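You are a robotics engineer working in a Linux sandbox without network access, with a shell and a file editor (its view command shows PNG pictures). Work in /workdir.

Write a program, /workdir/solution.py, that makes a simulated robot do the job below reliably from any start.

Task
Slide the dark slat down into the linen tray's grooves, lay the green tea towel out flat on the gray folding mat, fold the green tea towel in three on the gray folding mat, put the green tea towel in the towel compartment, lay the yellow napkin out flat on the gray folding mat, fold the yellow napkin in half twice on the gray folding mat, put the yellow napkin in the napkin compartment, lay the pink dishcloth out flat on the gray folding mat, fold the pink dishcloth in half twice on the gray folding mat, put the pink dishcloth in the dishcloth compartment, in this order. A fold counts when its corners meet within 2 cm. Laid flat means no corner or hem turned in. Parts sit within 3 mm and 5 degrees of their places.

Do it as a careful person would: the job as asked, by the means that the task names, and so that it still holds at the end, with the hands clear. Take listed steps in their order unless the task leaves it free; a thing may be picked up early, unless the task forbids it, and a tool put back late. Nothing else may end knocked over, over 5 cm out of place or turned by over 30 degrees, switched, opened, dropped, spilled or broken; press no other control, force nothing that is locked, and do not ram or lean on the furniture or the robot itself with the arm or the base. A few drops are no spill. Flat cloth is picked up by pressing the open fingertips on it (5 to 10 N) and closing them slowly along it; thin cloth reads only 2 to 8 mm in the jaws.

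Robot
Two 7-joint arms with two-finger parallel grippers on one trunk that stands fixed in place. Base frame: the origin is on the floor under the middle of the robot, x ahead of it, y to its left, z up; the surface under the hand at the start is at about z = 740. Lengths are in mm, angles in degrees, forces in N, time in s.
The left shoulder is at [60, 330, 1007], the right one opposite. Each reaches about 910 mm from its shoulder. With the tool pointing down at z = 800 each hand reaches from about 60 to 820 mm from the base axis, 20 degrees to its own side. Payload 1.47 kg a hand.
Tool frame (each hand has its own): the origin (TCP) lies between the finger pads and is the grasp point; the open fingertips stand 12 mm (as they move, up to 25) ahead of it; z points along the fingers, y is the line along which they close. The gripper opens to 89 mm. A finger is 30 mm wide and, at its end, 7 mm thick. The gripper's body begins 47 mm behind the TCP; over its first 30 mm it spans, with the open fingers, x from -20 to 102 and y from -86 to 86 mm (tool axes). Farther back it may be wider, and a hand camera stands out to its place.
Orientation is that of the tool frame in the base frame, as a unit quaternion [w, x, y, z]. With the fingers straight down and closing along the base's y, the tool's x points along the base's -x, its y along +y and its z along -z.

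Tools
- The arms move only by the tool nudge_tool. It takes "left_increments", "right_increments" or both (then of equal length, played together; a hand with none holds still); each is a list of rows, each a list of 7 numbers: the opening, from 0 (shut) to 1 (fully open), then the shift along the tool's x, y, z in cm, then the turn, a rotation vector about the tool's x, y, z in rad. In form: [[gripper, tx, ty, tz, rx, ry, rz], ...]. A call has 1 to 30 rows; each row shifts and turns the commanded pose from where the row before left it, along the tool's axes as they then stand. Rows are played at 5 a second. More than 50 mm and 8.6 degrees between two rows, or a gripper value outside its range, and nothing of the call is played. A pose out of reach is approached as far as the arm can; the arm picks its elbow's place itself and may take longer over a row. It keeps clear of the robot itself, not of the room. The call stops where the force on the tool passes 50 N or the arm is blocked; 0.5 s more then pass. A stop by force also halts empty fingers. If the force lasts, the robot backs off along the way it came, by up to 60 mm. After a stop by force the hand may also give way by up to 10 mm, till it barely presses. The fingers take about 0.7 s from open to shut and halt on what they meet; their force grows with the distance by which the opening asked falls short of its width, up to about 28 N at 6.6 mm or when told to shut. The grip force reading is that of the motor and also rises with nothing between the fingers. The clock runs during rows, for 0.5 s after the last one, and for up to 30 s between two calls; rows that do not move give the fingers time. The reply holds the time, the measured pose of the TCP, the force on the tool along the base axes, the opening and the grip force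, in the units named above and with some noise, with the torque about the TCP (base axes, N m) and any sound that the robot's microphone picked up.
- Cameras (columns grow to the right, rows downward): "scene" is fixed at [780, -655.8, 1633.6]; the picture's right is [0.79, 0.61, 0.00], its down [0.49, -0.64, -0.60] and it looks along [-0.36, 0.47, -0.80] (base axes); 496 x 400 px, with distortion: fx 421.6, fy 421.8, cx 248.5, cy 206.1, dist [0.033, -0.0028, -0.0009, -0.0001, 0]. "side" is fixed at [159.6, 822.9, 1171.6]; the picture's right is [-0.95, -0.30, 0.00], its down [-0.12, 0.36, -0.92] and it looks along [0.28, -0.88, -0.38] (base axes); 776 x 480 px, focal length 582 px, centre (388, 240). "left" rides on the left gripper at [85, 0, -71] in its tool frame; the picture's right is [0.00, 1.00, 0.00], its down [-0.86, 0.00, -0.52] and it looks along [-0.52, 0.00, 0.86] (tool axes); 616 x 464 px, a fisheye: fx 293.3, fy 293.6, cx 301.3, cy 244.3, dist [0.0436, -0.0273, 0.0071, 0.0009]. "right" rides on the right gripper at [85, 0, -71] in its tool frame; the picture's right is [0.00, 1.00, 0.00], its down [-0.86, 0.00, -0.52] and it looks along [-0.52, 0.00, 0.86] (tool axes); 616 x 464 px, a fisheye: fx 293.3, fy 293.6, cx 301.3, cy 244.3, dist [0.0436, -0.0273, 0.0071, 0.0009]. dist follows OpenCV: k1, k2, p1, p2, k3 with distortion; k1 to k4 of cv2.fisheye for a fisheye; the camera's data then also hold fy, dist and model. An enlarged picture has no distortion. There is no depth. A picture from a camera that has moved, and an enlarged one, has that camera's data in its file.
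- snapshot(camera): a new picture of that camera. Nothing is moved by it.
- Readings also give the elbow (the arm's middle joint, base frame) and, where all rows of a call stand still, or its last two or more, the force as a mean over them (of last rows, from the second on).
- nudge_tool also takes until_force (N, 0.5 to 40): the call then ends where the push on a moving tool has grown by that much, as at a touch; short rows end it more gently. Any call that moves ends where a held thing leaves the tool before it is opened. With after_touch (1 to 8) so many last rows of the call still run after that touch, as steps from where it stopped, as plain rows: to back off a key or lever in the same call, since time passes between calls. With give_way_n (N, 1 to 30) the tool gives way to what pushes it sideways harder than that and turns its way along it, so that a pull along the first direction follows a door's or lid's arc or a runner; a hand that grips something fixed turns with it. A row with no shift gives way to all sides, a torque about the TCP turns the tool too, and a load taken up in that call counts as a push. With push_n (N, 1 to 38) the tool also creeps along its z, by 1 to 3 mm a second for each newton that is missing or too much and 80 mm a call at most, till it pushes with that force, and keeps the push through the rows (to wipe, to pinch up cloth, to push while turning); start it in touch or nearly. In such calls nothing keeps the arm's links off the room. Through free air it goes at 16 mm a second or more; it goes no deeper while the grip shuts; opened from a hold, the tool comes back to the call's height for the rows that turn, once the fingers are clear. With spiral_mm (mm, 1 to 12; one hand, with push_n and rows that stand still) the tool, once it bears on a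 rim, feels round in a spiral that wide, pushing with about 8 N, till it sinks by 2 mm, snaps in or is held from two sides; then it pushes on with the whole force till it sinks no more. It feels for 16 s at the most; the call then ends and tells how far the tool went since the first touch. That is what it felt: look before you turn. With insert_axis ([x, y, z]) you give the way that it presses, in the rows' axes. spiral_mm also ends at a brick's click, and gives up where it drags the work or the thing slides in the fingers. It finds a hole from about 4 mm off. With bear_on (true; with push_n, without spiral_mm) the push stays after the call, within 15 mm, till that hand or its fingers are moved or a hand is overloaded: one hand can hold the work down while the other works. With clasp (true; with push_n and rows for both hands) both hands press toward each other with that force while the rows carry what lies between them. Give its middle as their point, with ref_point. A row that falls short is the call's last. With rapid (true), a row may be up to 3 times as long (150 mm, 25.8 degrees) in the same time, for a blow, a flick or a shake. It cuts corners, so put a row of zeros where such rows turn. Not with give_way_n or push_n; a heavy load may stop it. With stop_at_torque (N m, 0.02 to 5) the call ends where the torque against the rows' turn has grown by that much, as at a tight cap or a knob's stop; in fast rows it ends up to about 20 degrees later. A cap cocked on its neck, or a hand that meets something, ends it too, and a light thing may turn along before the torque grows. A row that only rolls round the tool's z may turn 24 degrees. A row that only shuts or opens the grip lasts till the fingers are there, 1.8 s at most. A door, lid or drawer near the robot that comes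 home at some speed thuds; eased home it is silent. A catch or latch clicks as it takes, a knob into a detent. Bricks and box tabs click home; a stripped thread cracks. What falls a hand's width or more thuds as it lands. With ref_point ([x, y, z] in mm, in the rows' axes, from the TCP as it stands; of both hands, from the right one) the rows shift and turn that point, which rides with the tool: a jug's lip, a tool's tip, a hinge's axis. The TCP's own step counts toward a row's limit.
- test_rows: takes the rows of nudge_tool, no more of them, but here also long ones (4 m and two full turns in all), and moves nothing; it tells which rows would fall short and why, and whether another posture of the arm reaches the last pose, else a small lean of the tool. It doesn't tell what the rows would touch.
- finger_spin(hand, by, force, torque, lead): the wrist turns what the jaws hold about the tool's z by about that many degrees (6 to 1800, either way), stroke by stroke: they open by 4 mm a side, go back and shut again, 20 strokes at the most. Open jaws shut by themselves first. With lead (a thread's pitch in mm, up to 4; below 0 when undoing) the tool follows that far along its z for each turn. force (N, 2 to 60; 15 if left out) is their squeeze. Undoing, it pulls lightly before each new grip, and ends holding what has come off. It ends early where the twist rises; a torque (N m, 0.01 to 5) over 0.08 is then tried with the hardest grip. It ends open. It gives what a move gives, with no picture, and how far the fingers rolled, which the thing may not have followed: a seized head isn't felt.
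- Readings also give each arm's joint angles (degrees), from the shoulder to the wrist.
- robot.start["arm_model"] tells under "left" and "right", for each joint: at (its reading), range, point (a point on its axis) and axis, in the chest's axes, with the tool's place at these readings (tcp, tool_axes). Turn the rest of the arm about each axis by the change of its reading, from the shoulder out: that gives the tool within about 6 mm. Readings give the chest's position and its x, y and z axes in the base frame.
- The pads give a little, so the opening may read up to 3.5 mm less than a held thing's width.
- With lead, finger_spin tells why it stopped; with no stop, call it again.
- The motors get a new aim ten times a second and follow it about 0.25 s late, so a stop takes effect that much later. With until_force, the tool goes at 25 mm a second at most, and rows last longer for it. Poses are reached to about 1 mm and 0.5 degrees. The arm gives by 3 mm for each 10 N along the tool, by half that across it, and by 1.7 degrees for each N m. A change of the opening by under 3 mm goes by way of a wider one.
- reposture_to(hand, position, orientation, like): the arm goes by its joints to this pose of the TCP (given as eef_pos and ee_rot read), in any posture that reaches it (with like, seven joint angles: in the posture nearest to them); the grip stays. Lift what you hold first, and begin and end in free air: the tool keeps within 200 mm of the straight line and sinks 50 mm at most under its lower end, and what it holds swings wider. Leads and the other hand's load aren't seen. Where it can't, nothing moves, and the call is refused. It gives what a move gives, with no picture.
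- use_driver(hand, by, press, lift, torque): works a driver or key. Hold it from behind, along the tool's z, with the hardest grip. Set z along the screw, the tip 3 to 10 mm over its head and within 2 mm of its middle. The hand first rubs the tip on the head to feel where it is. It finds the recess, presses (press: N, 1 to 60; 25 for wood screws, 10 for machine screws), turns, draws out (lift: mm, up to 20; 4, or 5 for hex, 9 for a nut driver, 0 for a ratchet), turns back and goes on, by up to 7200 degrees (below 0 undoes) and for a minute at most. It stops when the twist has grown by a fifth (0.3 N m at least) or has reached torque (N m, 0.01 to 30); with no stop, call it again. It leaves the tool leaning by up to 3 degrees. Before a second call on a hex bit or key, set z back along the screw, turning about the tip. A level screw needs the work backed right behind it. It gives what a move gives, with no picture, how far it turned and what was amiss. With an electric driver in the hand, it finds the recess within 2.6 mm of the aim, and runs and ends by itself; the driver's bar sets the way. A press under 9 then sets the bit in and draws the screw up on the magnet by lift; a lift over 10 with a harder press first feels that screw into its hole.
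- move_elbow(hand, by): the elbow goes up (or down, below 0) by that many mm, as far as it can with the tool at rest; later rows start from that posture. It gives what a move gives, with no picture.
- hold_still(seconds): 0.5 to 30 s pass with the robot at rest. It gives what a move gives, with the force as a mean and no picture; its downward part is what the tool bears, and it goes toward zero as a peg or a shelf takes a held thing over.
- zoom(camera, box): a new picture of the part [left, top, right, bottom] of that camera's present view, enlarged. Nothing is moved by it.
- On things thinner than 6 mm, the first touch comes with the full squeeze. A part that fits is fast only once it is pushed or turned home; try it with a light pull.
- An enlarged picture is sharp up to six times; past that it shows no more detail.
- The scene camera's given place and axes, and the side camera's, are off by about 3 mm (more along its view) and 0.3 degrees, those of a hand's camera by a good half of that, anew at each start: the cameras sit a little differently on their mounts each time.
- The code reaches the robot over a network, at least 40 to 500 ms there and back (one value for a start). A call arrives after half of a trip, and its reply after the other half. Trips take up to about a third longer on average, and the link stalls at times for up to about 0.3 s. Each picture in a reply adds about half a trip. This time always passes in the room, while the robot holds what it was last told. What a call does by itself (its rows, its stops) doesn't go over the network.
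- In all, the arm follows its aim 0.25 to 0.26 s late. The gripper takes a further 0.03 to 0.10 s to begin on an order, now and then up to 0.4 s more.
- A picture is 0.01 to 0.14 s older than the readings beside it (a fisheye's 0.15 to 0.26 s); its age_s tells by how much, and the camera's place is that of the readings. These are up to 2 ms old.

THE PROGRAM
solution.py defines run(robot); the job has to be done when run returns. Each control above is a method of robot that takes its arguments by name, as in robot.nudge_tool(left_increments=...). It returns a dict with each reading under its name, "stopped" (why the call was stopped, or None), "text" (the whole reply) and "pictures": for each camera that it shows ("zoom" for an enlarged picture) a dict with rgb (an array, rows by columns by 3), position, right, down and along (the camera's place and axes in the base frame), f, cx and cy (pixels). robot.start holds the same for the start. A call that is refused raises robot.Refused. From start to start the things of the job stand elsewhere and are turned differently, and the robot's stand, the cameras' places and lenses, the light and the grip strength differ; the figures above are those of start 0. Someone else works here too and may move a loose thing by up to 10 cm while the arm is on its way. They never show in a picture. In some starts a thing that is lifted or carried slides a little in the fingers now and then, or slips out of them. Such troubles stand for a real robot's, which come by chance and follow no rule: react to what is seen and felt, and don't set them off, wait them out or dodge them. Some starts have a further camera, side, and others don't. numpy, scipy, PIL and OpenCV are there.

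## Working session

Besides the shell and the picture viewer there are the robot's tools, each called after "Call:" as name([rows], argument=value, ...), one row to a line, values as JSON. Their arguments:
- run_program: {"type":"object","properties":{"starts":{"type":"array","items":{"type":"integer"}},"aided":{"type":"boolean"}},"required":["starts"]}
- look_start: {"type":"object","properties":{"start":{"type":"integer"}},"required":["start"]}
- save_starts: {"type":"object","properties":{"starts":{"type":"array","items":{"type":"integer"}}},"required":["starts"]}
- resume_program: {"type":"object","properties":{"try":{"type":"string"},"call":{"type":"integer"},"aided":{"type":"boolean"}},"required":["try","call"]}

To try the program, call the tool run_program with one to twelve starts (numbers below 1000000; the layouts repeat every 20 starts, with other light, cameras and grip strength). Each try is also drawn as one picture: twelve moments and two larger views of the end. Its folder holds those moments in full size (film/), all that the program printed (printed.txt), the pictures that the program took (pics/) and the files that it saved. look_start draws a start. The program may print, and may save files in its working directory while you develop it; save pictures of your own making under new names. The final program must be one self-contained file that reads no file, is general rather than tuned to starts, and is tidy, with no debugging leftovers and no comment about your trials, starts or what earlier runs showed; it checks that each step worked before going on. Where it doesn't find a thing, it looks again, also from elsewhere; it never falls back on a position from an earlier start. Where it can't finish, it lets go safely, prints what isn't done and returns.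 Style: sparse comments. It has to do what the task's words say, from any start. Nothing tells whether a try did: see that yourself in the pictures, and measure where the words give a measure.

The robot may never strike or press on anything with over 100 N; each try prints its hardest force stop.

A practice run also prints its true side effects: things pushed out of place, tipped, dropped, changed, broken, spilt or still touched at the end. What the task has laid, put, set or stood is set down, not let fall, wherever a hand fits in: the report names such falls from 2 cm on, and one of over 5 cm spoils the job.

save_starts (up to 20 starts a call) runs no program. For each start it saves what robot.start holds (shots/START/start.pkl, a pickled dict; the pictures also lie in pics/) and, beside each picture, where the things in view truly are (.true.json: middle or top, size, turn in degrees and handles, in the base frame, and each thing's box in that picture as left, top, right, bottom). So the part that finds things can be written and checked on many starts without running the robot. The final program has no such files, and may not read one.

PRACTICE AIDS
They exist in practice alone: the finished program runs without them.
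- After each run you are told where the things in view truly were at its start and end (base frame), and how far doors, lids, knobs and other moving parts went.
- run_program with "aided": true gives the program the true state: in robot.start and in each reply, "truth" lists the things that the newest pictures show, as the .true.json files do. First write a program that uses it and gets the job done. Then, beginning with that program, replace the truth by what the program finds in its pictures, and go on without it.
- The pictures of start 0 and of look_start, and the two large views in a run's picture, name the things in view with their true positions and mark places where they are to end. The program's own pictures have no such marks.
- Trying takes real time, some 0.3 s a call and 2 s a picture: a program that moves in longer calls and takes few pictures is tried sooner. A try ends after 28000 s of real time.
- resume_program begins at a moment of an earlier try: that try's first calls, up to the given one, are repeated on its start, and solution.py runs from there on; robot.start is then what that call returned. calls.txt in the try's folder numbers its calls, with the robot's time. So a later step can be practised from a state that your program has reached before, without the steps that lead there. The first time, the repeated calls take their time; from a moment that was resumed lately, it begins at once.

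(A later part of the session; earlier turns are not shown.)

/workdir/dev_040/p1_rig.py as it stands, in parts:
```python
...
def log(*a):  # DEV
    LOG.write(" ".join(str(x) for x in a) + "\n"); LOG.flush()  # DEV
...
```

View /tmp/o.png

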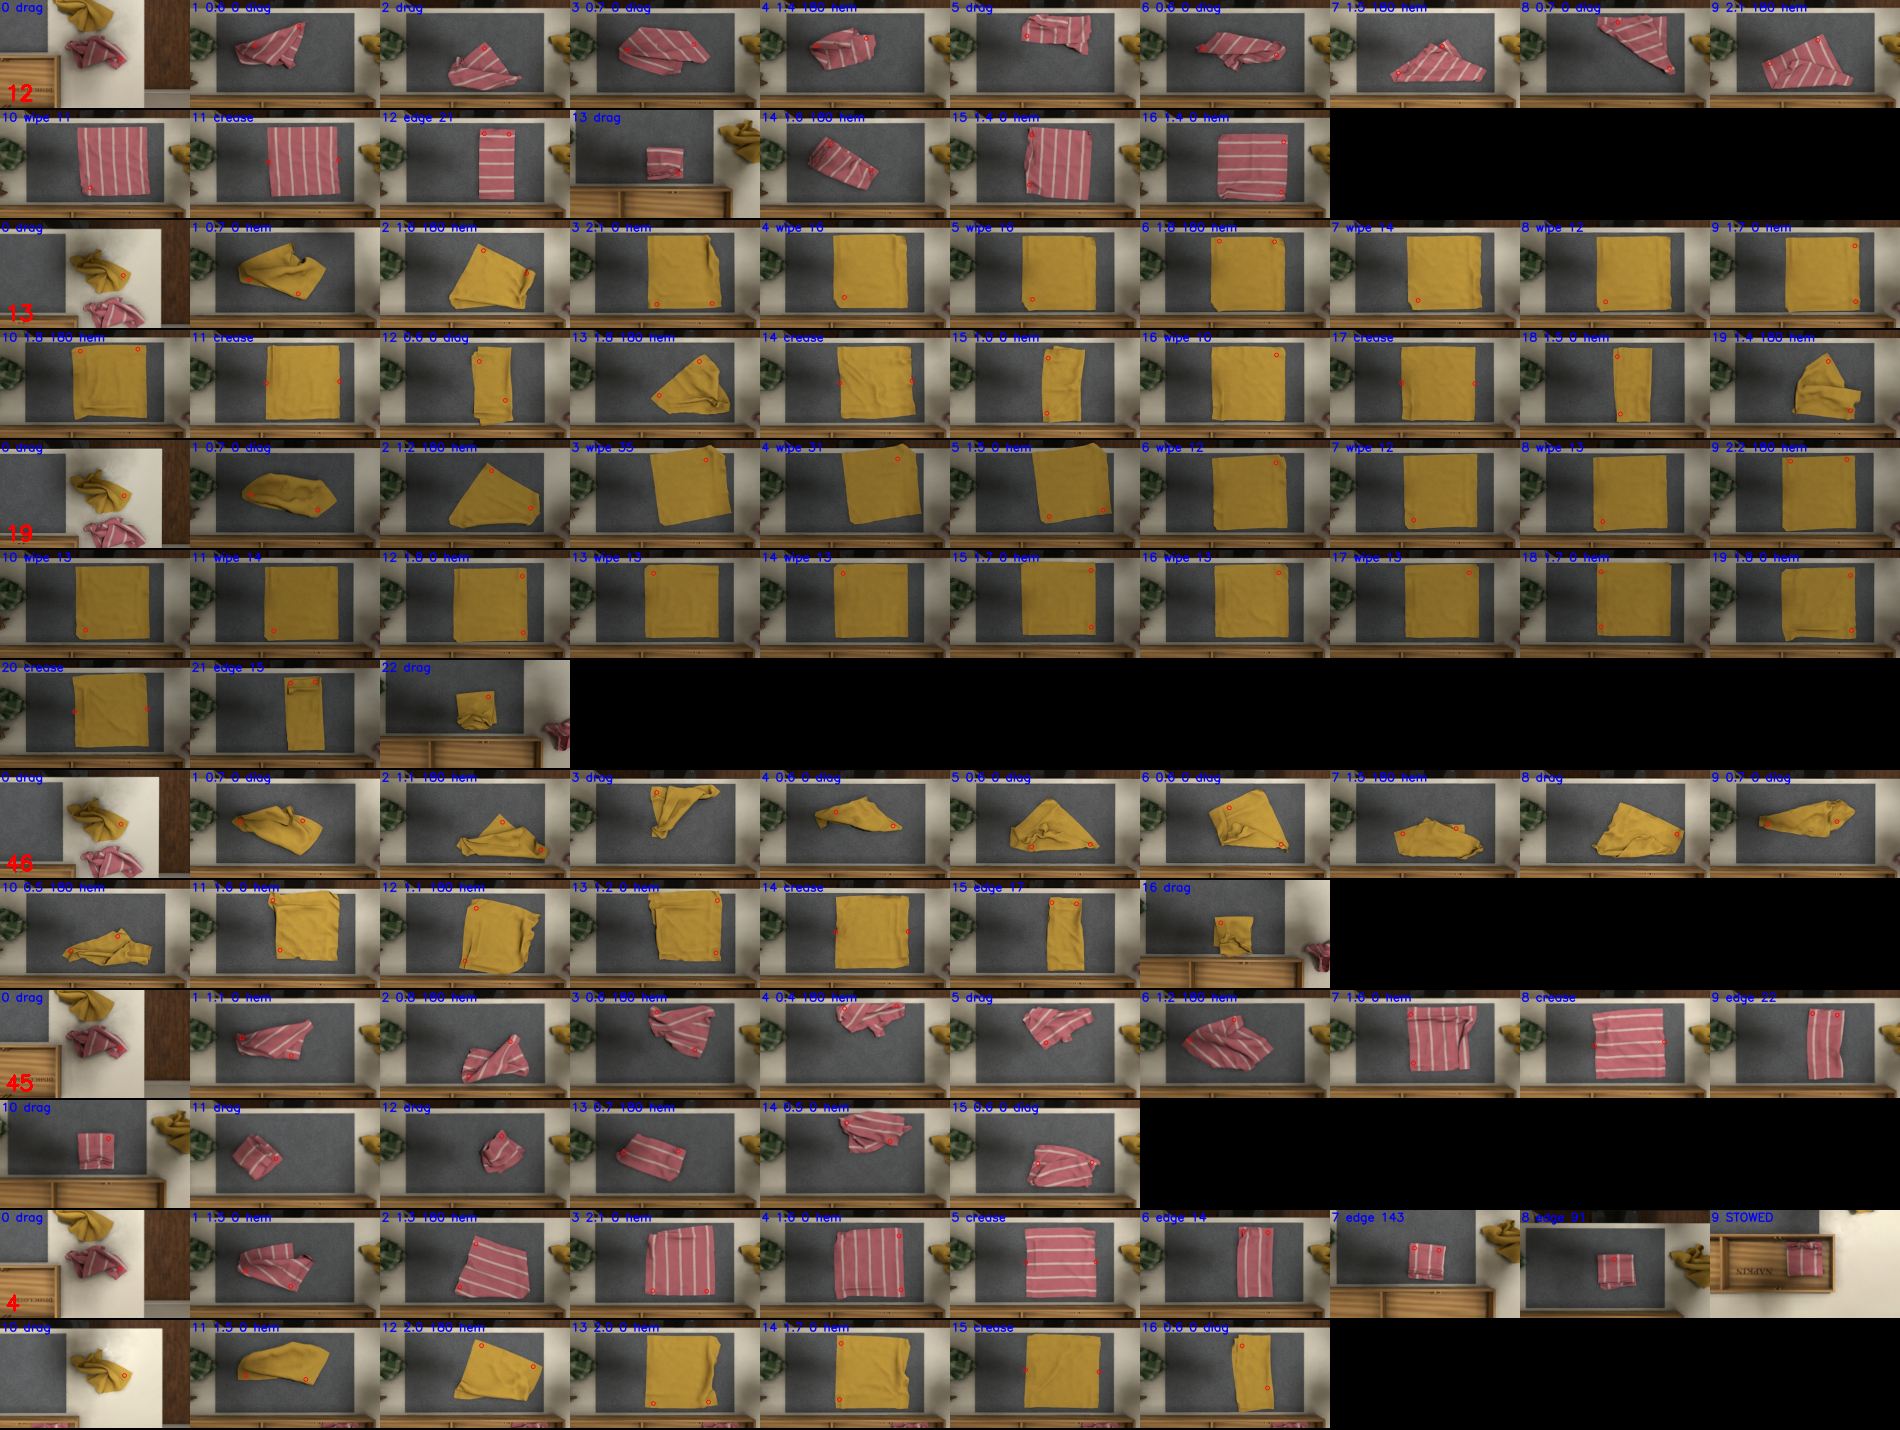

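```bash
cd /workdir; cat dev/p2_see.py
```

```text
def project(picture, points):
    """Pixels of a hand camera's fisheye picture at which these points show."""
    d = np.asarray(points, float) - picture["position"]
    x, y, z = d @ picture["right"], d @ picture["down"], d @ picture["along"]
    r = np.hypot(x, y) + 1e-9
    t = np.arctan2(r, z)
    scale = t * (1 + sum(k * np.minimum(t, 1.3) ** (2 * i + 2) for i, k in enumerate(picture["dist"]))) / r
    return np.stack([picture["f"] * x * scale + picture["cx"], picture["fy"] * y * scale + picture["cy"]], -1)


def clear_part(picture, width):
    """The pixels of a hand camera that neither the gripper nor the lens's rim hides."""
    rows, cols = picture["rgb"].shape[:2]
    v, u = np.mgrid[:rows, :cols]
    u, v = np.abs(u - picture["cx"]), v - picture["cy"]
    gap = 1.25 * width
    finger = (v > 22 + 0.2 * width) & (u > gap - 12 - 0.3 * np.clip(v - 40, 0, 60)) & (u < gap + 45 + 0.9 * (v - 22))
    return (~finger & (v < 150) & (np.hypot(u, v) < 318)).astype(np.uint8)


class Plan:
    """A picture laid out on a level plane, rows along x and columns along y."""

    def __init__(self, view, centre, size, z, res=1.0):
        picture, clear, white = view
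        self.origin, self.res, self.z = np.subtract(centre[:2], np.divide(size, 2)), res, z
        self.eye = np.array(picture["position"], float)
        rows, cols = (math.ceil(side / res / 4) for side in size)
        coarse = np.moveaxis(np.mgrid[:rows, :cols], 0, -1) * 4 + 1.5
        points = np.dstack([self.place(coarse), np.full((rows, cols), z)])
        uv = cv2.resize(project(picture, points).astype(np.float32), (cols * 4, rows * 4))
        self.rgb = cv2.remap(picture["rgb"], uv, None, cv2.INTER_CUBIC).astype(np.float32) / white
        self.seen = cv2.remap(clear, uv, None, cv2.INTER_NEAREST) > 0
        level = np.log(cv2.GaussianBlur(self.rgb, (0, 0), 0.8) + 4)
        self.red, self.blue = level[..., 0] - level[..., 1], level[..., 2] - level[..., 1]
        self.light = np.exp(level[..., 1]) - 4

    def place(self, cells):
        return self.origin + np.asarray(cells, float) * self.res

    def cell(self, points):
        return (np.asarray(points, float) - self.origin) / self.res

    def sample(self, layer, points):
        cells = np.moveaxis(self.cell(points), -1, 0)
        return ndimage.map_coordinates(np.asarray(layer, np.float32), cells, order=1)

    def grid(self):
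        return self.place(np.moveaxis(np.mgrid[:self.seen.shape[0], :self.seen.shape[1]], 0, -1))

    def colour(self, name):
        """Pixels surely of that colour, and pixels that may be."""
        r, b = self.red, self.blue
        if name == "green":
            sure, maybe = (r < -0.15) & (b < -0.15), r + 0.45 * b < -0.085
            maybe &= r < 0.035
        elif name == "yellow":
            sure, maybe = (b < -0.75) & (r < -0.36 * b), (b < -0.38) & (r < -0.42 * b)
        else:
            sure, maybe = (r > 0.25) & (b > -0.15), (r + 0.5 * b > 0.09) & (b > -0.2)
        return sure & self.seen & (self.light > 12), maybe & self.seen

    def likeness(self, name):
        """From -1 to 1, how much each cell looks like that thing; 0 where it may be hidden."""
        r, b = self.red, self.blue
        dark_wood = np.minimum(r + 0.55 * b - 0.105, -0.08 - b) / 0.04
        cloth = np.any([self.colour(c)[0] for c in CLOTHS], axis=0)
        if name == "slat":
            level, hidden = dark_wood, (self.light < 22) & (np.hypot(r, b) < 0.2)
        elif name == "tray":
            level, hidden = np.minimum(r - 0.17, -0.33 - b) / 0.08, cloth | (dark_wood > 0.6)
        else:
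            level, hidden = np.minimum(b + 0.055, 0.1 - np.abs(r)) / 0.04, cloth
        return np.clip(level, -1, 1) * (self.seen & ~hidden)

    def patches(self, name, least):
        """The places of the cells of each patch of at least that area that looks like the thing."""
        mask = cv2.GaussianBlur(self.likeness(name).astype(np.float32), (0, 0), 1.2 / self.res) > 0.15
        labels, count = ndimage.label(mask)
        sizes = np.bincount(labels.ravel())[1:] * self.res ** 2
        return [self.place(np.argwhere(labels == i + 1)) for i in np.argsort(-sizes) if sizes[i] >= least]

    def shadow(self, points):
        """Where points in space show on the plane."""
        d = np.asarray(points, float) - self.eye
        return self.eye[:2] + d[..., :2] * (self.z - self.eye[2]) / np.minimum(d[..., 2:], -5.0)

    def cloth_mask(self, name):
        sure, maybe = self.colour(name)
        disc = lambda mm: cv2.getStructuringElement(cv2.MORPH_ELLIPSE, (int(mm / self.res) | 1,) * 2)
        sure = cv2.morphologyEx(sure.astype(np.uint8), cv2.MORPH_OPEN, disc(3))
        mask = ((maybe & (cv2.dilate(sure, disc(33)) > 0)) | (sure > 0)).astype(np.uint8)
        mask = cv2.morphologyEx(cv2.morphologyEx(mask, cv2.MORPH_CLOSE, disc(5)), cv2.MORPH_OPEN, disc(3))
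        labels, count = ndimage.label(mask)
        if not count:
            return mask > 0
        weight = ndimage.sum(sure, labels, range(1, count + 1))
        return ndimage.binary_fill_holes(labels == 1 + np.argmax(weight)) & (weight.max() * self.res ** 2 > 300)


class Tip(NamedTuple):
    """A point of a cloth's outline, with the directions and straight lengths of its two edges."""
    at: np.ndarray
    angle: float
    inward: np.ndarray
    edges: tuple
    runs: tuple
    index: int

    @property
    def squareness(self):
        """From 0 to 1, how much it looks like a free corner of the cloth."""
        return math.exp(-((self.angle - 90) / 22) ** 2) * min(1, min(self.runs) / 50)


class Shape:
    """A cloth's outline as seen from above, a point every millimetre."""

    def __init__(self, plan, mask):
        self.plan, self.mask = plan, mask
        self.area = mask.sum() * plan.res ** 2
        self.centre = plan.place(ndimage.center_of_mass(mask))
        self.whole = bool(plan.seen[ndimage.binary_dilation(mask, iterations=3)].all()
                          and not (mask[[0, -1]].any() or mask[:, [0, -1]].any()))
        line = max(cv2.findContours(mask.astype(np.uint8), cv2.RETR_EXTERNAL, cv2.CHAIN_APPROX_NONE)[0], key=len)
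        line = ndimage.gaussian_filter1d(plan.place(line[:, 0, ::-1]), 1.5, axis=0, mode="wrap")
        if cv2.contourArea(line.astype(np.float32), True) < 0:
            line = line[::-1]
        line = np.vstack([line, line[:1]])
        along = np.r_[0, np.cumsum(np.linalg.norm(np.diff(line, axis=0), axis=1))]
        self.line = np.stack([np.interp(np.arange(int(along[-1])), along, line[:, i]) for i in (0, 1)], 1)
        self.tips, self.quad = self.find_tips(), Quad(self.line)
        other = ((plan.red > 0.16) | (plan.red < -0.1)) & plan.seen & ~ndimage.binary_dilation(mask, iterations=4)
        self.room = ndimage.distance_transform_edt(~ndimage.binary_opening(other, iterations=2)) * plan.res
        level = cv2.GaussianBlur(np.log(plan.light + 4), (0, 0), 1.0)
        self.slope = np.gradient(level) * ndimage.binary_erosion(mask, iterations=5)

    def weave(self, a, b, inward):
        """Up to 1, how well the pattern follows the line from a to b, on its inner side and in its worse half."""
        points = np.linspace(a, b, 120)[:, None] + np.arange(10, 50, 2)[:, None] * inward
        slope = self.plan.sample(self.slope[0], points) + 1j * self.plan.sample(self.slope[1], points)
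        turned = (np.abs(slope) * np.exp(4j * (np.angle(slope) - math.radians(bearing(b - a))))).reshape(2, -1)
        return float((turned.real.sum(1) / (np.abs(turned).sum(1) + 1e-9)).min())

    def edge(self, way, aside):
        """The outermost reach of the middle of the side that faces that way, its direction and the length behind it."""
        c = self.quad.facing(way)
        out, middle = -perp(unit(c[1] - c[0])), (c[0] + c[1]) / 2
        near = self.line[np.abs((self.line - middle) @ perp(out)) < aside]
        return middle + out * ((near - middle) @ out).max(), out, (dist(c[0], c[3]) + dist(c[1], c[2])) / 2

    def span(self, first, last):
        way = 1 if last >= first else -1
        return self.line[np.arange(first, last + way, way) % len(self.line)]

    def run(self, index, way):
        """How far the outline goes on nearly straight."""
        for length in range(20, len(self.line) // 2, 5):
            part = self.span(index + 3 * way, index + length * way)
            if np.abs((part - part[0]) @ perp(unit(part[-1] - part[0]))).max() > 2.5 + 0.035 * length:
                break
        return length - 5

    def find_tips(self):
        ahead, back = np.roll(self.line, -16, 0) - self.line, np.roll(self.line, 16, 0) - self.line
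        cross = ahead[:, 0] * back[:, 1] - ahead[:, 1] * back[:, 0]
        angle = np.degrees(np.arctan2(cross, (ahead * back).sum(1))) % 360
        tips = []
        for i in np.flatnonzero((angle == ndimage.minimum_filter1d(angle, 31, mode="wrap")) & (angle < 150)):
            runs = self.run(i, 1), self.run(i, -1)
            lines = []
            for way, length in zip((1, -1), runs):
                part = self.span(i + 4 * way, i + min(length, 45) * way)
                axis = np.linalg.svd(part - part.mean(0))[2][0]
                lines.append((part.mean(0), axis * np.sign(axis @ (part[-1] - part[0]))))
            (p, a), (q, b) = lines
            at = p + a * ((q - p) @ perp(b)) / (a @ perp(b) + 1e-9)
            at = self.line[i] + unit(at - self.line[i]) * min(dist(at, self.line[i]), 4.0)
            opening = (bearing(b) - bearing(a)) % 360
            tips.append(Tip(at, opening, heading(bearing(a) + opening / 2), (a, b), runs, int(i)))
        return tips


def white_of(picture):
    """The camera's colour cast, from the mat: the bluest of the large gray areas in view."""
    rgb = cv2.blur(picture["rgb"], (5, 5))[:280:3, 100:-100:3].reshape(-1, 3).astype(float) + 4
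    tint = np.log(rgb[:, [0, 2]] / rgb[:, [1]])
    tint = tint[(np.linalg.norm(tint, axis=1) < 0.28) & (rgb[:, 1] > 40) & (rgb[:, 1] < 135)]
    if len(tint) < 200:
        return np.ones(3, np.float32)
    centre = np.median(tint[np.argsort(tint[:, 0] - 2 * tint[:, 1])[:max(200, len(tint) // 4)]], axis=0)
    for _ in range(3):
        centre = np.median(tint[np.linalg.norm(tint - centre, axis=1) < 0.04], axis=0)
    return np.exp([centre[0], 0.0, centre[1]]).astype(np.float32)


class Quad:
    """The four straight sides that fit an outline best, corners counter-clockwise."""

    def __init__(self, line):
        self.corners = cv2.boxPoints(cv2.minAreaRect(line.astype(np.float32))).astype(float)
        if cv2.contourArea(self.corners.astype(np.float32), True) < 0:
            self.corners = self.corners[::-1]
        for band in (30, 14, 8):
            sides = []
            for a, b in zip(self.corners, np.roll(self.corners, -1, 0)):
                along, across = (line - a) @ unit(b - a) / dist(a, b), (line - a) @ perp(unit(b - a))
                part = line[(along > 0.08) & (along < 0.92) & (np.abs(across) < band)]
                part = part if len(part) > 20 else np.array([a, b])
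                sides.append((part.mean(0), np.linalg.svd(part - part.mean(0), full_matrices=False)[2][0]))
            self.corners = np.array([p + a * ((q - p) @ perp(b)) / (a @ perp(b) + 1e-9)
                                     for (p, a), (q, b) in zip(np.roll(np.array(sides), 1, 0), sides)])
        self.centre = self.corners.mean(0)
        self.sides = np.roll(self.corners, -1, 0) - self.corners
        self.lengths = np.linalg.norm(self.sides, axis=1)
        rim = np.linspace(self.corners, self.corners + self.sides, 40, axis=1)
        self.gaps = np.linalg.norm(rim[:, :, None] - line[::2], axis=3).min(2)  # from along each side to the outline
        self.ears = self.gaps[:, 0].copy()  # how much each corner lacks, going by its gap or its blunt tip
        for k in range(4):
            inward = unit(unit(self.sides[k]) - unit(self.sides[k - 1]))
            depth = line @ inward
            self.ears[k] = max(self.ears[k], np.ptp(line[depth < depth.min() + 4] @ perp(inward)) / 2 - 0.5)
        self.misfit = float(self.gaps.max())

    def facing(self, way):
        """Corners (front right, front left, back left, back right) seen along that bearing."""
        first = int(np.argmax(self.sides @ heading(way + 90) / self.lengths))
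        return np.roll(self.corners, -first, 0)


CORNERS = np.array(list(itertools.product((-0.5, 0.5), repeat=3)))
EDGES = np.array([(i, i | bit) for i in range(8) for bit in (1, 2, 4) if not i & bit])


class Box(NamedTuple):
    """A block in space; the columns of `axes` are its own x, y and z."""
    centre: np.ndarray
    axes: np.ndarray
    size: tuple

    @classmethod
    def level(cls, xy, foot, yaw, size):
        return cls(np.array([*xy, foot + size[2] / 2]), Rotation.from_euler("z", yaw, degrees=True).as_matrix(), size)

    @property
    def xy(self):
        return self.centre[:2]

    @property
    def yaw(self):
        return bearing(self.axes[:, 0])

    def at(self, x=0.0, y=0.0, z=0.0):
        return self.centre + self.axes @ [x, y, z]

    def local(self, xy):
        return (np.asarray(xy, float) - self.xy) @ self.axes[:2, :2]

    def covers(self, xy, margin=0.0):
        return (np.abs(self.local(xy)) < np.array(self.size[:2]) / 2 + margin).all(-1)

    def room(self, xy, way):
        """How far it is from a place on the block to its edge, going that way."""
        local, way = self.local(xy), way @ self.axes[:2, :2]
        k = int(np.argmax(np.abs(way)))
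        return self.size[k] / 2 - local[k] * np.sign(way[k])

    def corners(self):
        return self.centre + (CORNERS * self.size) @ self.axes.T

    def moved(self, step):
        """Shifted (mm) and turned (degrees) along and about its own axes."""
        turn = cv2.Rodrigues(np.radians(np.asarray(step[3:], float)))[0]
        return Box(self.at(*step[:3]), self.axes @ turn, self.size)

    def summed(self, plan, sums):
        """The sum of a layer over the block's silhouette, from the layer's running sums along its rows."""
        a, b = plan.cell(plan.shadow(self.corners()))[EDGES.T]
        first, last = min(a[:, 0].min(), b[:, 0].min()), max(a[:, 0].max(), b[:, 0].max())
        rows = first + (last - first) * np.linspace(0.004, 0.996, 125)
        t = (rows[:, None] - a[:, 0]) / (b[:, 0] - a[:, 0] + 1e-9)
        cols, on = a[:, 1] + t * (b[:, 1] - a[:, 1]) + 0.5, (t >= 0) & (t <= 1)
        ends = np.r_[np.where(on, cols, 1e6).min(1), np.where(on, cols, -1e6).max(1)]
        value = ndimage.map_coordinates(sums, [np.r_[rows, rows] + 1, ends], order=1, mode="nearest")
        return (value[125:] - value[:125]).mean() * (last - first) * plan.res ** 2

    def fitted(self, plans, name, spread, rounds=2):
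        """The nearby pose whose silhouettes match best, and how well, from 0 to 1; `spread` frees the six moves."""
        running = lambda layer: np.cumsum(np.pad(layer, 1), axis=1, dtype=np.float32)
        layers = [p.likeness(name) for p in plans]
        sums, free, box = [running(layer) for layer in layers], np.diag(spread)[np.flatnonzero(spread)], self
        score = lambda b, tables=sums: sum(b.summed(p, t) for p, t in zip(plans, tables))
        for k in range(rounds):
            simplex = np.vstack([np.zeros(len(free)), np.eye(len(free))]) * (-0.4) ** k
            best = optimize.minimize(lambda x: -score(box.moved(x @ free)), simplex[0], method="Nelder-Mead",
                                     bounds=[(-6, 6)] * len(free),
                                     options=dict(initial_simplex=simplex, xatol=0.01, fatol=0.5, maxfev=400))
            box = box.moved(best.x @ free)
        wider = box._replace(size=tuple(s + 10 for s in box.size))
        alike, seen = [running(layer > 0) for layer in layers], [running(layer != 0) for layer in layers]
        inside = score(box, alike)
        return box, inside / max(score(wider, alike) + score(box, seen) - inside, 0.3 * box.size[0] * box.size[1])
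```

```bash
cd /workdir; cat dev/p4_bench.py
```

```text
def rectangle(points, foot, size):
    """A level block over a patch of points, with its long side along its y and its x away from the robot."""
    centre, sides, angle = cv2.minAreaRect(points.astype(np.float32))
    return Box.level(centre, foot, wrap(angle + 90 * (sides[0] > sides[1]), 180), size)


class Bench:
    """What the hand cameras have shown of the mat, the tray and the loose things."""
    GROOVE, DIVIDER = 169.0, -15.0  # along the tray from its middle, toward the end with the slat

    def __init__(self, rig):
        self.rig, self.white = rig, {}
        self.mat = self.tray = None
        self.slat_end, self.napkin_inner = 1, True
        self.plans = []

    def view(self, hand):
        picture = self.rig.snapshot(hand)
        if hand not in self.white:
            self.white[hand] = white_of(picture)
        return picture, clear_part(picture, self.rig.aim[hand].w), self.white[hand]

    @staticmethod
    def above(hand, xy, z=1040.0):
        """The pose that puts the hand's camera over a place."""
        return reaching(hand, Pose(xy[0] - 70, xy[1], z, SIDE[hand] * 180, 12, 0, FULL_OPEN))

    def parked(self, hand, out=0.0):
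        return Pose(400, SIDE[hand] * (330 + out) - 40, 980, SIDE[hand] * 180, w=self.rig.aim[hand].w)

    def withdraw(self):
        """Opens the hands and takes them up, apart and to their sides, one at a time."""
        rig = self.rig
        rig.move({h: p.but(w=max(p.w, 40), up=3) for h, p in rig.aim.items()}, rest=1)
        for h in sorted(HANDS, key=lambda h: -rig.aim[h].x):
            p, gap = rig.aim[h], rig.aim[h].xy - rig.aim[OTHER[h]].xy
            p = p.but(z=max(p.z, 850))
            rig.move({h: [p, p.but(xy=p.xy + unit(gap) * np.clip(280 - np.linalg.norm(gap), 0, 70), z=max(p.z, 900))]})
        for h in sorted(HANDS, key=lambda h: SIDE[h] * rig.aim[h].y + rig.aim[h].x / 2):
            rig.move({h: self.parked(h)})

    def overview(self, attempt=0):
        """Looks at the whole bench with both hands, from other places at each attempt."""
        x, y = ((590, 190), (520, 300), (640, 150))[attempt % 3]
        self.rig.travel({h: self.above(h, (x, SIDE[h] * y - 70)) for h in HANDS}, rest=1)
        views = [self.view(h) for h in HANDS]
        for h in HANDS:
            self.rig.tidy_arm(h)
        self.plans = [Plan(view, (550, -50), (620, 1200), 762, 2.0) for view in views]
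        return views

    def survey(self):
        for attempt in range(3):
            views = self.overview(attempt)
            self.tray, self.mat = self.locate("tray", TRAY_SIZE), self.locate("mat", MAT_SIZE)
            if self.tray and self.mat:
                break
        else:
            raise Setback("the tray or the mat is not in sight")
        nearest = lambda at: min(views, key=lambda view: dist(view[0]["position"], at))
        ends = {end: self.tray.at(y=end * self.GROOVE) for end in (1, -1)}
        self.slat_end = max(ends, key=lambda end: self.ribs(nearest(ends[end]), self.tray, end)[1])
        inner, outer = (self.lettering(nearest(box.centre), box) for box in self.compartments()[1:])
        self.napkin_inner = inner > outer
        log("SURVEY", self.tray.xy.round(1), round(self.tray.yaw, 1), self.mat.xy.round(1), round(self.mat.yaw, 1), self.slat_end, round(inner, 1), round(outer, 1))  # DEV

    def locate(self, name, size):
        patches = [patch for plan in self.plans for patch in plan.patches(name, 0.15 * size[0] * size[1])[:1]]
        for points in [np.vstack(patches), *patches] if patches else ():
            box, match = rectangle(points, TABLE_Z, size).fitted(self.plans, name, (8, 8, 0, 0, 0, 2), 3)
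            if match > 0.8:
                return box
        return None

    def recheck_tray(self, view):
        """Follows the tray if the view shows that it was moved."""
        plan = Plan(view, self.tray.centre, (420, 940), 762, 2.0)
        tray, match = self.tray.fitted([plan], "tray", (8, 8, 0, 0, 0, 1))
        log("TRAY", (tray.xy - self.tray.xy).round(1), round(tray.yaw, 1), round(match, 2))  # DEV
        if match > 0.85 and np.abs(tray.corners() - self.tray.corners()).max() > 9:
            self.tray = tray

    def ribs(self, view, tray, end):
        """How far along the tray the groove in its far wall is, by the bright tops of its ribs, and how clearly."""
        wall = TRAY_SIZE[0] / 2 - WALL
        plan = Plan(view, tray.at(wall, end * self.GROOVE), (80, 80), RIM_Z, 0.5)
        along = end * self.GROOVE + np.arange(-28, 28.1, 0.25)
        offset = np.abs(np.arange(-15, 15.1, 0.25))
        tops, sides = np.abs(offset - 8.3) < 1.9, (offset < 4.2) | (offset > 12.4)
        best = 0.0, end * self.GROOVE
        for inset in np.arange(0.5, 6, 0.5):
            strip = [[tray.at(wall - inset - k, y)[:2] for y in along] for k in (-1.5, 0, 1.5)]
            profile = np.log(plan.sample(plan.light, strip).mean(0) + 4)
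            answer = np.convolve(profile, tops / tops.sum() - sides / sides.sum(), "valid")
            best = max(best, (answer.max(), along[60 + answer.argmax()]))
        return best[::-1]

    @staticmethod
    def lettering(view, box):
        """The height of the label in a compartment; the shorter word has the taller letters."""
        plan = Plan(view, box.centre, (240, 240), TRAY_FLOOR)
        cells = [[box.at(x, y)[:2] for y in range(-55, 56)] for x in range(-55, 56)]
        strokes = np.abs(np.diff(np.log(plan.sample(plan.light, cells) + 4), axis=1)).mean(1)
        strokes = np.maximum(strokes - np.median(strokes), 0)
        return strokes[strokes > 0.25 * strokes.max()].sum() / (strokes.max() + 1e-9)

    def compartments(self):
        """The long compartment, then the small ones from the inner to the outer."""
        end = TRAY_SIZE[1] / 2 - WALL / 2
        walls = self.slat_end * np.array([-end, self.DIVIDER, self.GROOVE, end])
        return [Box.level(self.tray.at(y=(a + b) / 2)[:2], TRAY_FLOOR, self.tray.yaw,
                          (TRAY_SIZE[0] - 2 * WALL, abs(b - a) - WALL, RIM_Z - TRAY_FLOOR))
                for a, b in zip(walls, walls[1:])]

    def compartment(self, name):
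        return self.compartments()[0 if name == "green" else 1 if (name == "yellow") == self.napkin_inner else 2]

    def floor(self, xy):
        if self.tray.covers(xy, -WALL):
            return TRAY_FLOOR
        return MAT_Z if self.mat.covers(xy, 10) else TABLE_Z

    def in_wall(self, pose):
        """Whether the fingers at this pose would stand in a wall of the tray."""
        tcp, axes = pose.frame()
        points = tcp + np.array([(x, side * (pose.w / 2 + 8 + 0.45 * back), TIP - back) for x in (-15, 0, 15)
                                 for side in np.linspace(-1, 1, 13) for back in (0, 18, 36)]) @ axes.T
        inside = np.any([box.covers(points[:, :2], -3) for box in self.compartments()], axis=0)
        return bool((self.tray.covers(points[:, :2], 3) & ~inside & (points[:, 2] < RIM_Z + 2)).any())

    def overlap(self, pose):
        """How far the lowered fingers of a hand that is outside the tray reach over its near wall."""
        x, y = self.tray.local(pose.xy)
        if abs(y) > TRAY_SIZE[1] / 2 + 25 or self.tray.covers(pose.xy, -WALL):
            return -1.0
        ridge = np.abs(heading(pose.yaw - self.tray.yaw))
        behind = -40 * np.tan(np.radians(pose.lean)) @ heading(self.tray.yaw)
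        return x + max(behind, 0) + ridge @ [15, pose.w / 2 + 25] + TRAY_SIZE[0] / 2 + 5

    def off_tray(self, poses):
        return {h: p.but(xy=p.xy - heading(self.tray.yaw) * max(self.overlap(p), 0)) for h, p in poses.items()}
```

```bash
cd /workdir/runs; cat > /tmp/hem.py <<'E'
import cv2,numpy as np,sys,glob
from scipy import ndimage
fs=sys.argv[1:]; out=[]
for f in fs:
    im=cv2.imread(f); rgb=im[:,:,::-1].astype(np.float32)+4
    r,b=np.log(rgb[...,0]/rgb[...,1]),np.log(rgb[...,2]/rgb[...,1])
    pink=(r>0.3)&(b>-0.12); yel=(b<-0.8)&(r<-0.36*b)
    m=pink if pink.sum()>yel.sum() else yel
    m=cv2.morphologyEx(m.astype(np.uint8),cv2.MORPH_CLOSE,np.ones((41,41)))
    l,n=ndimage.label(m); m=ndimage.binary_fill_holes(l==1+np.argmax(np.bincount(l.ravel())[1:]))
    area=17000 if m.mean()>0.25 or 'end' in f else 34000
    res=(area/m.sum())**.5; s=res/0.5
    rgb=cv2.resize(rgb,None,fx=s,fy=s,interpolation=cv2.INTER_AREA if s<1 else cv2.INTER_CUBIC); m=cv2.resize(m.astype(np.uint8),rgb.shape[1::-1],interpolation=0)>0
    level=cv2.GaussianBlur(np.log(np.maximum(rgb[...,0],1)),(0,0),1.0)
    v=cv2.morphologyEx(level,cv2.MORPH_BLACKHAT,cv2.getStructuringElement(cv2.MORPH_ELLIPSE,(9,9)))
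    d=ndimage.distance_transform_edt(m)*0.5
    vis=np.clip(rgb*(200/np.percentile(rgb.max(2),92)),0,255).astype(np.uint8)[:,:,::-1].copy()
    vis[(v>0.06)&(d>3)]=(255,255,0); vis[(v>0.12)&(d>3)]=(255,0,0); vis[np.abs(d-17)<0.4]=(0,255,0)
    c=[int(x) for x in ndimage.center_of_mass(m)]; vis=np.pad(vis,((300,300),(300,300),(0,0)))[c[0]+300-280:c[0]+300+280,c[1]+300-165:c[1]+300+165] if area>2e4 else np.pad(np.pad(vis,((300,300),(300,300),(0,0)))[c[0]+300-165:c[0]+300+165,c[1]+300-165:c[1]+300+165],((115,115),(0,0),(0,0)))
    vis=vis.copy(); cv2.putText(vis,"%d %d"%(((v>0.06)&(d>17)).sum()/4,((v>0.12)&(d>17)).sum()/4),(4,20),0,0.7,(255,255,255),2)
    out.append(cv2.resize(vis,None,fx=.82,fy=.82,interpolation=cv2.INTER_AREA))
while len(out)%7: out.append(out[0]*0)
cv2.imwrite('/tmp/o.png',np.vstack([np.hstack(out[i:i+7]) for i in range(0,len(out),7)]))
E
python3 /tmp/hem.py 041_start12/near13_fold.jpg 041_start19/near22_fold.jpg 041_start45/near10_fold.jpg 041_start4/near07_fold.jpg 041_start4/near08_fold.jpg 041_start5/near09_fold.jpg 041_start5/near10_fold.jpg 041_start12/near12_fold.jpg 041_start13/near1[25]_fold.jpg 041_start15/near04_fold.jpg 041_start19/near21_fold.jpg 041_start4/near06_fold.jpg 041_start5/near04_fold.jpg
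```

```text
(no output)
```

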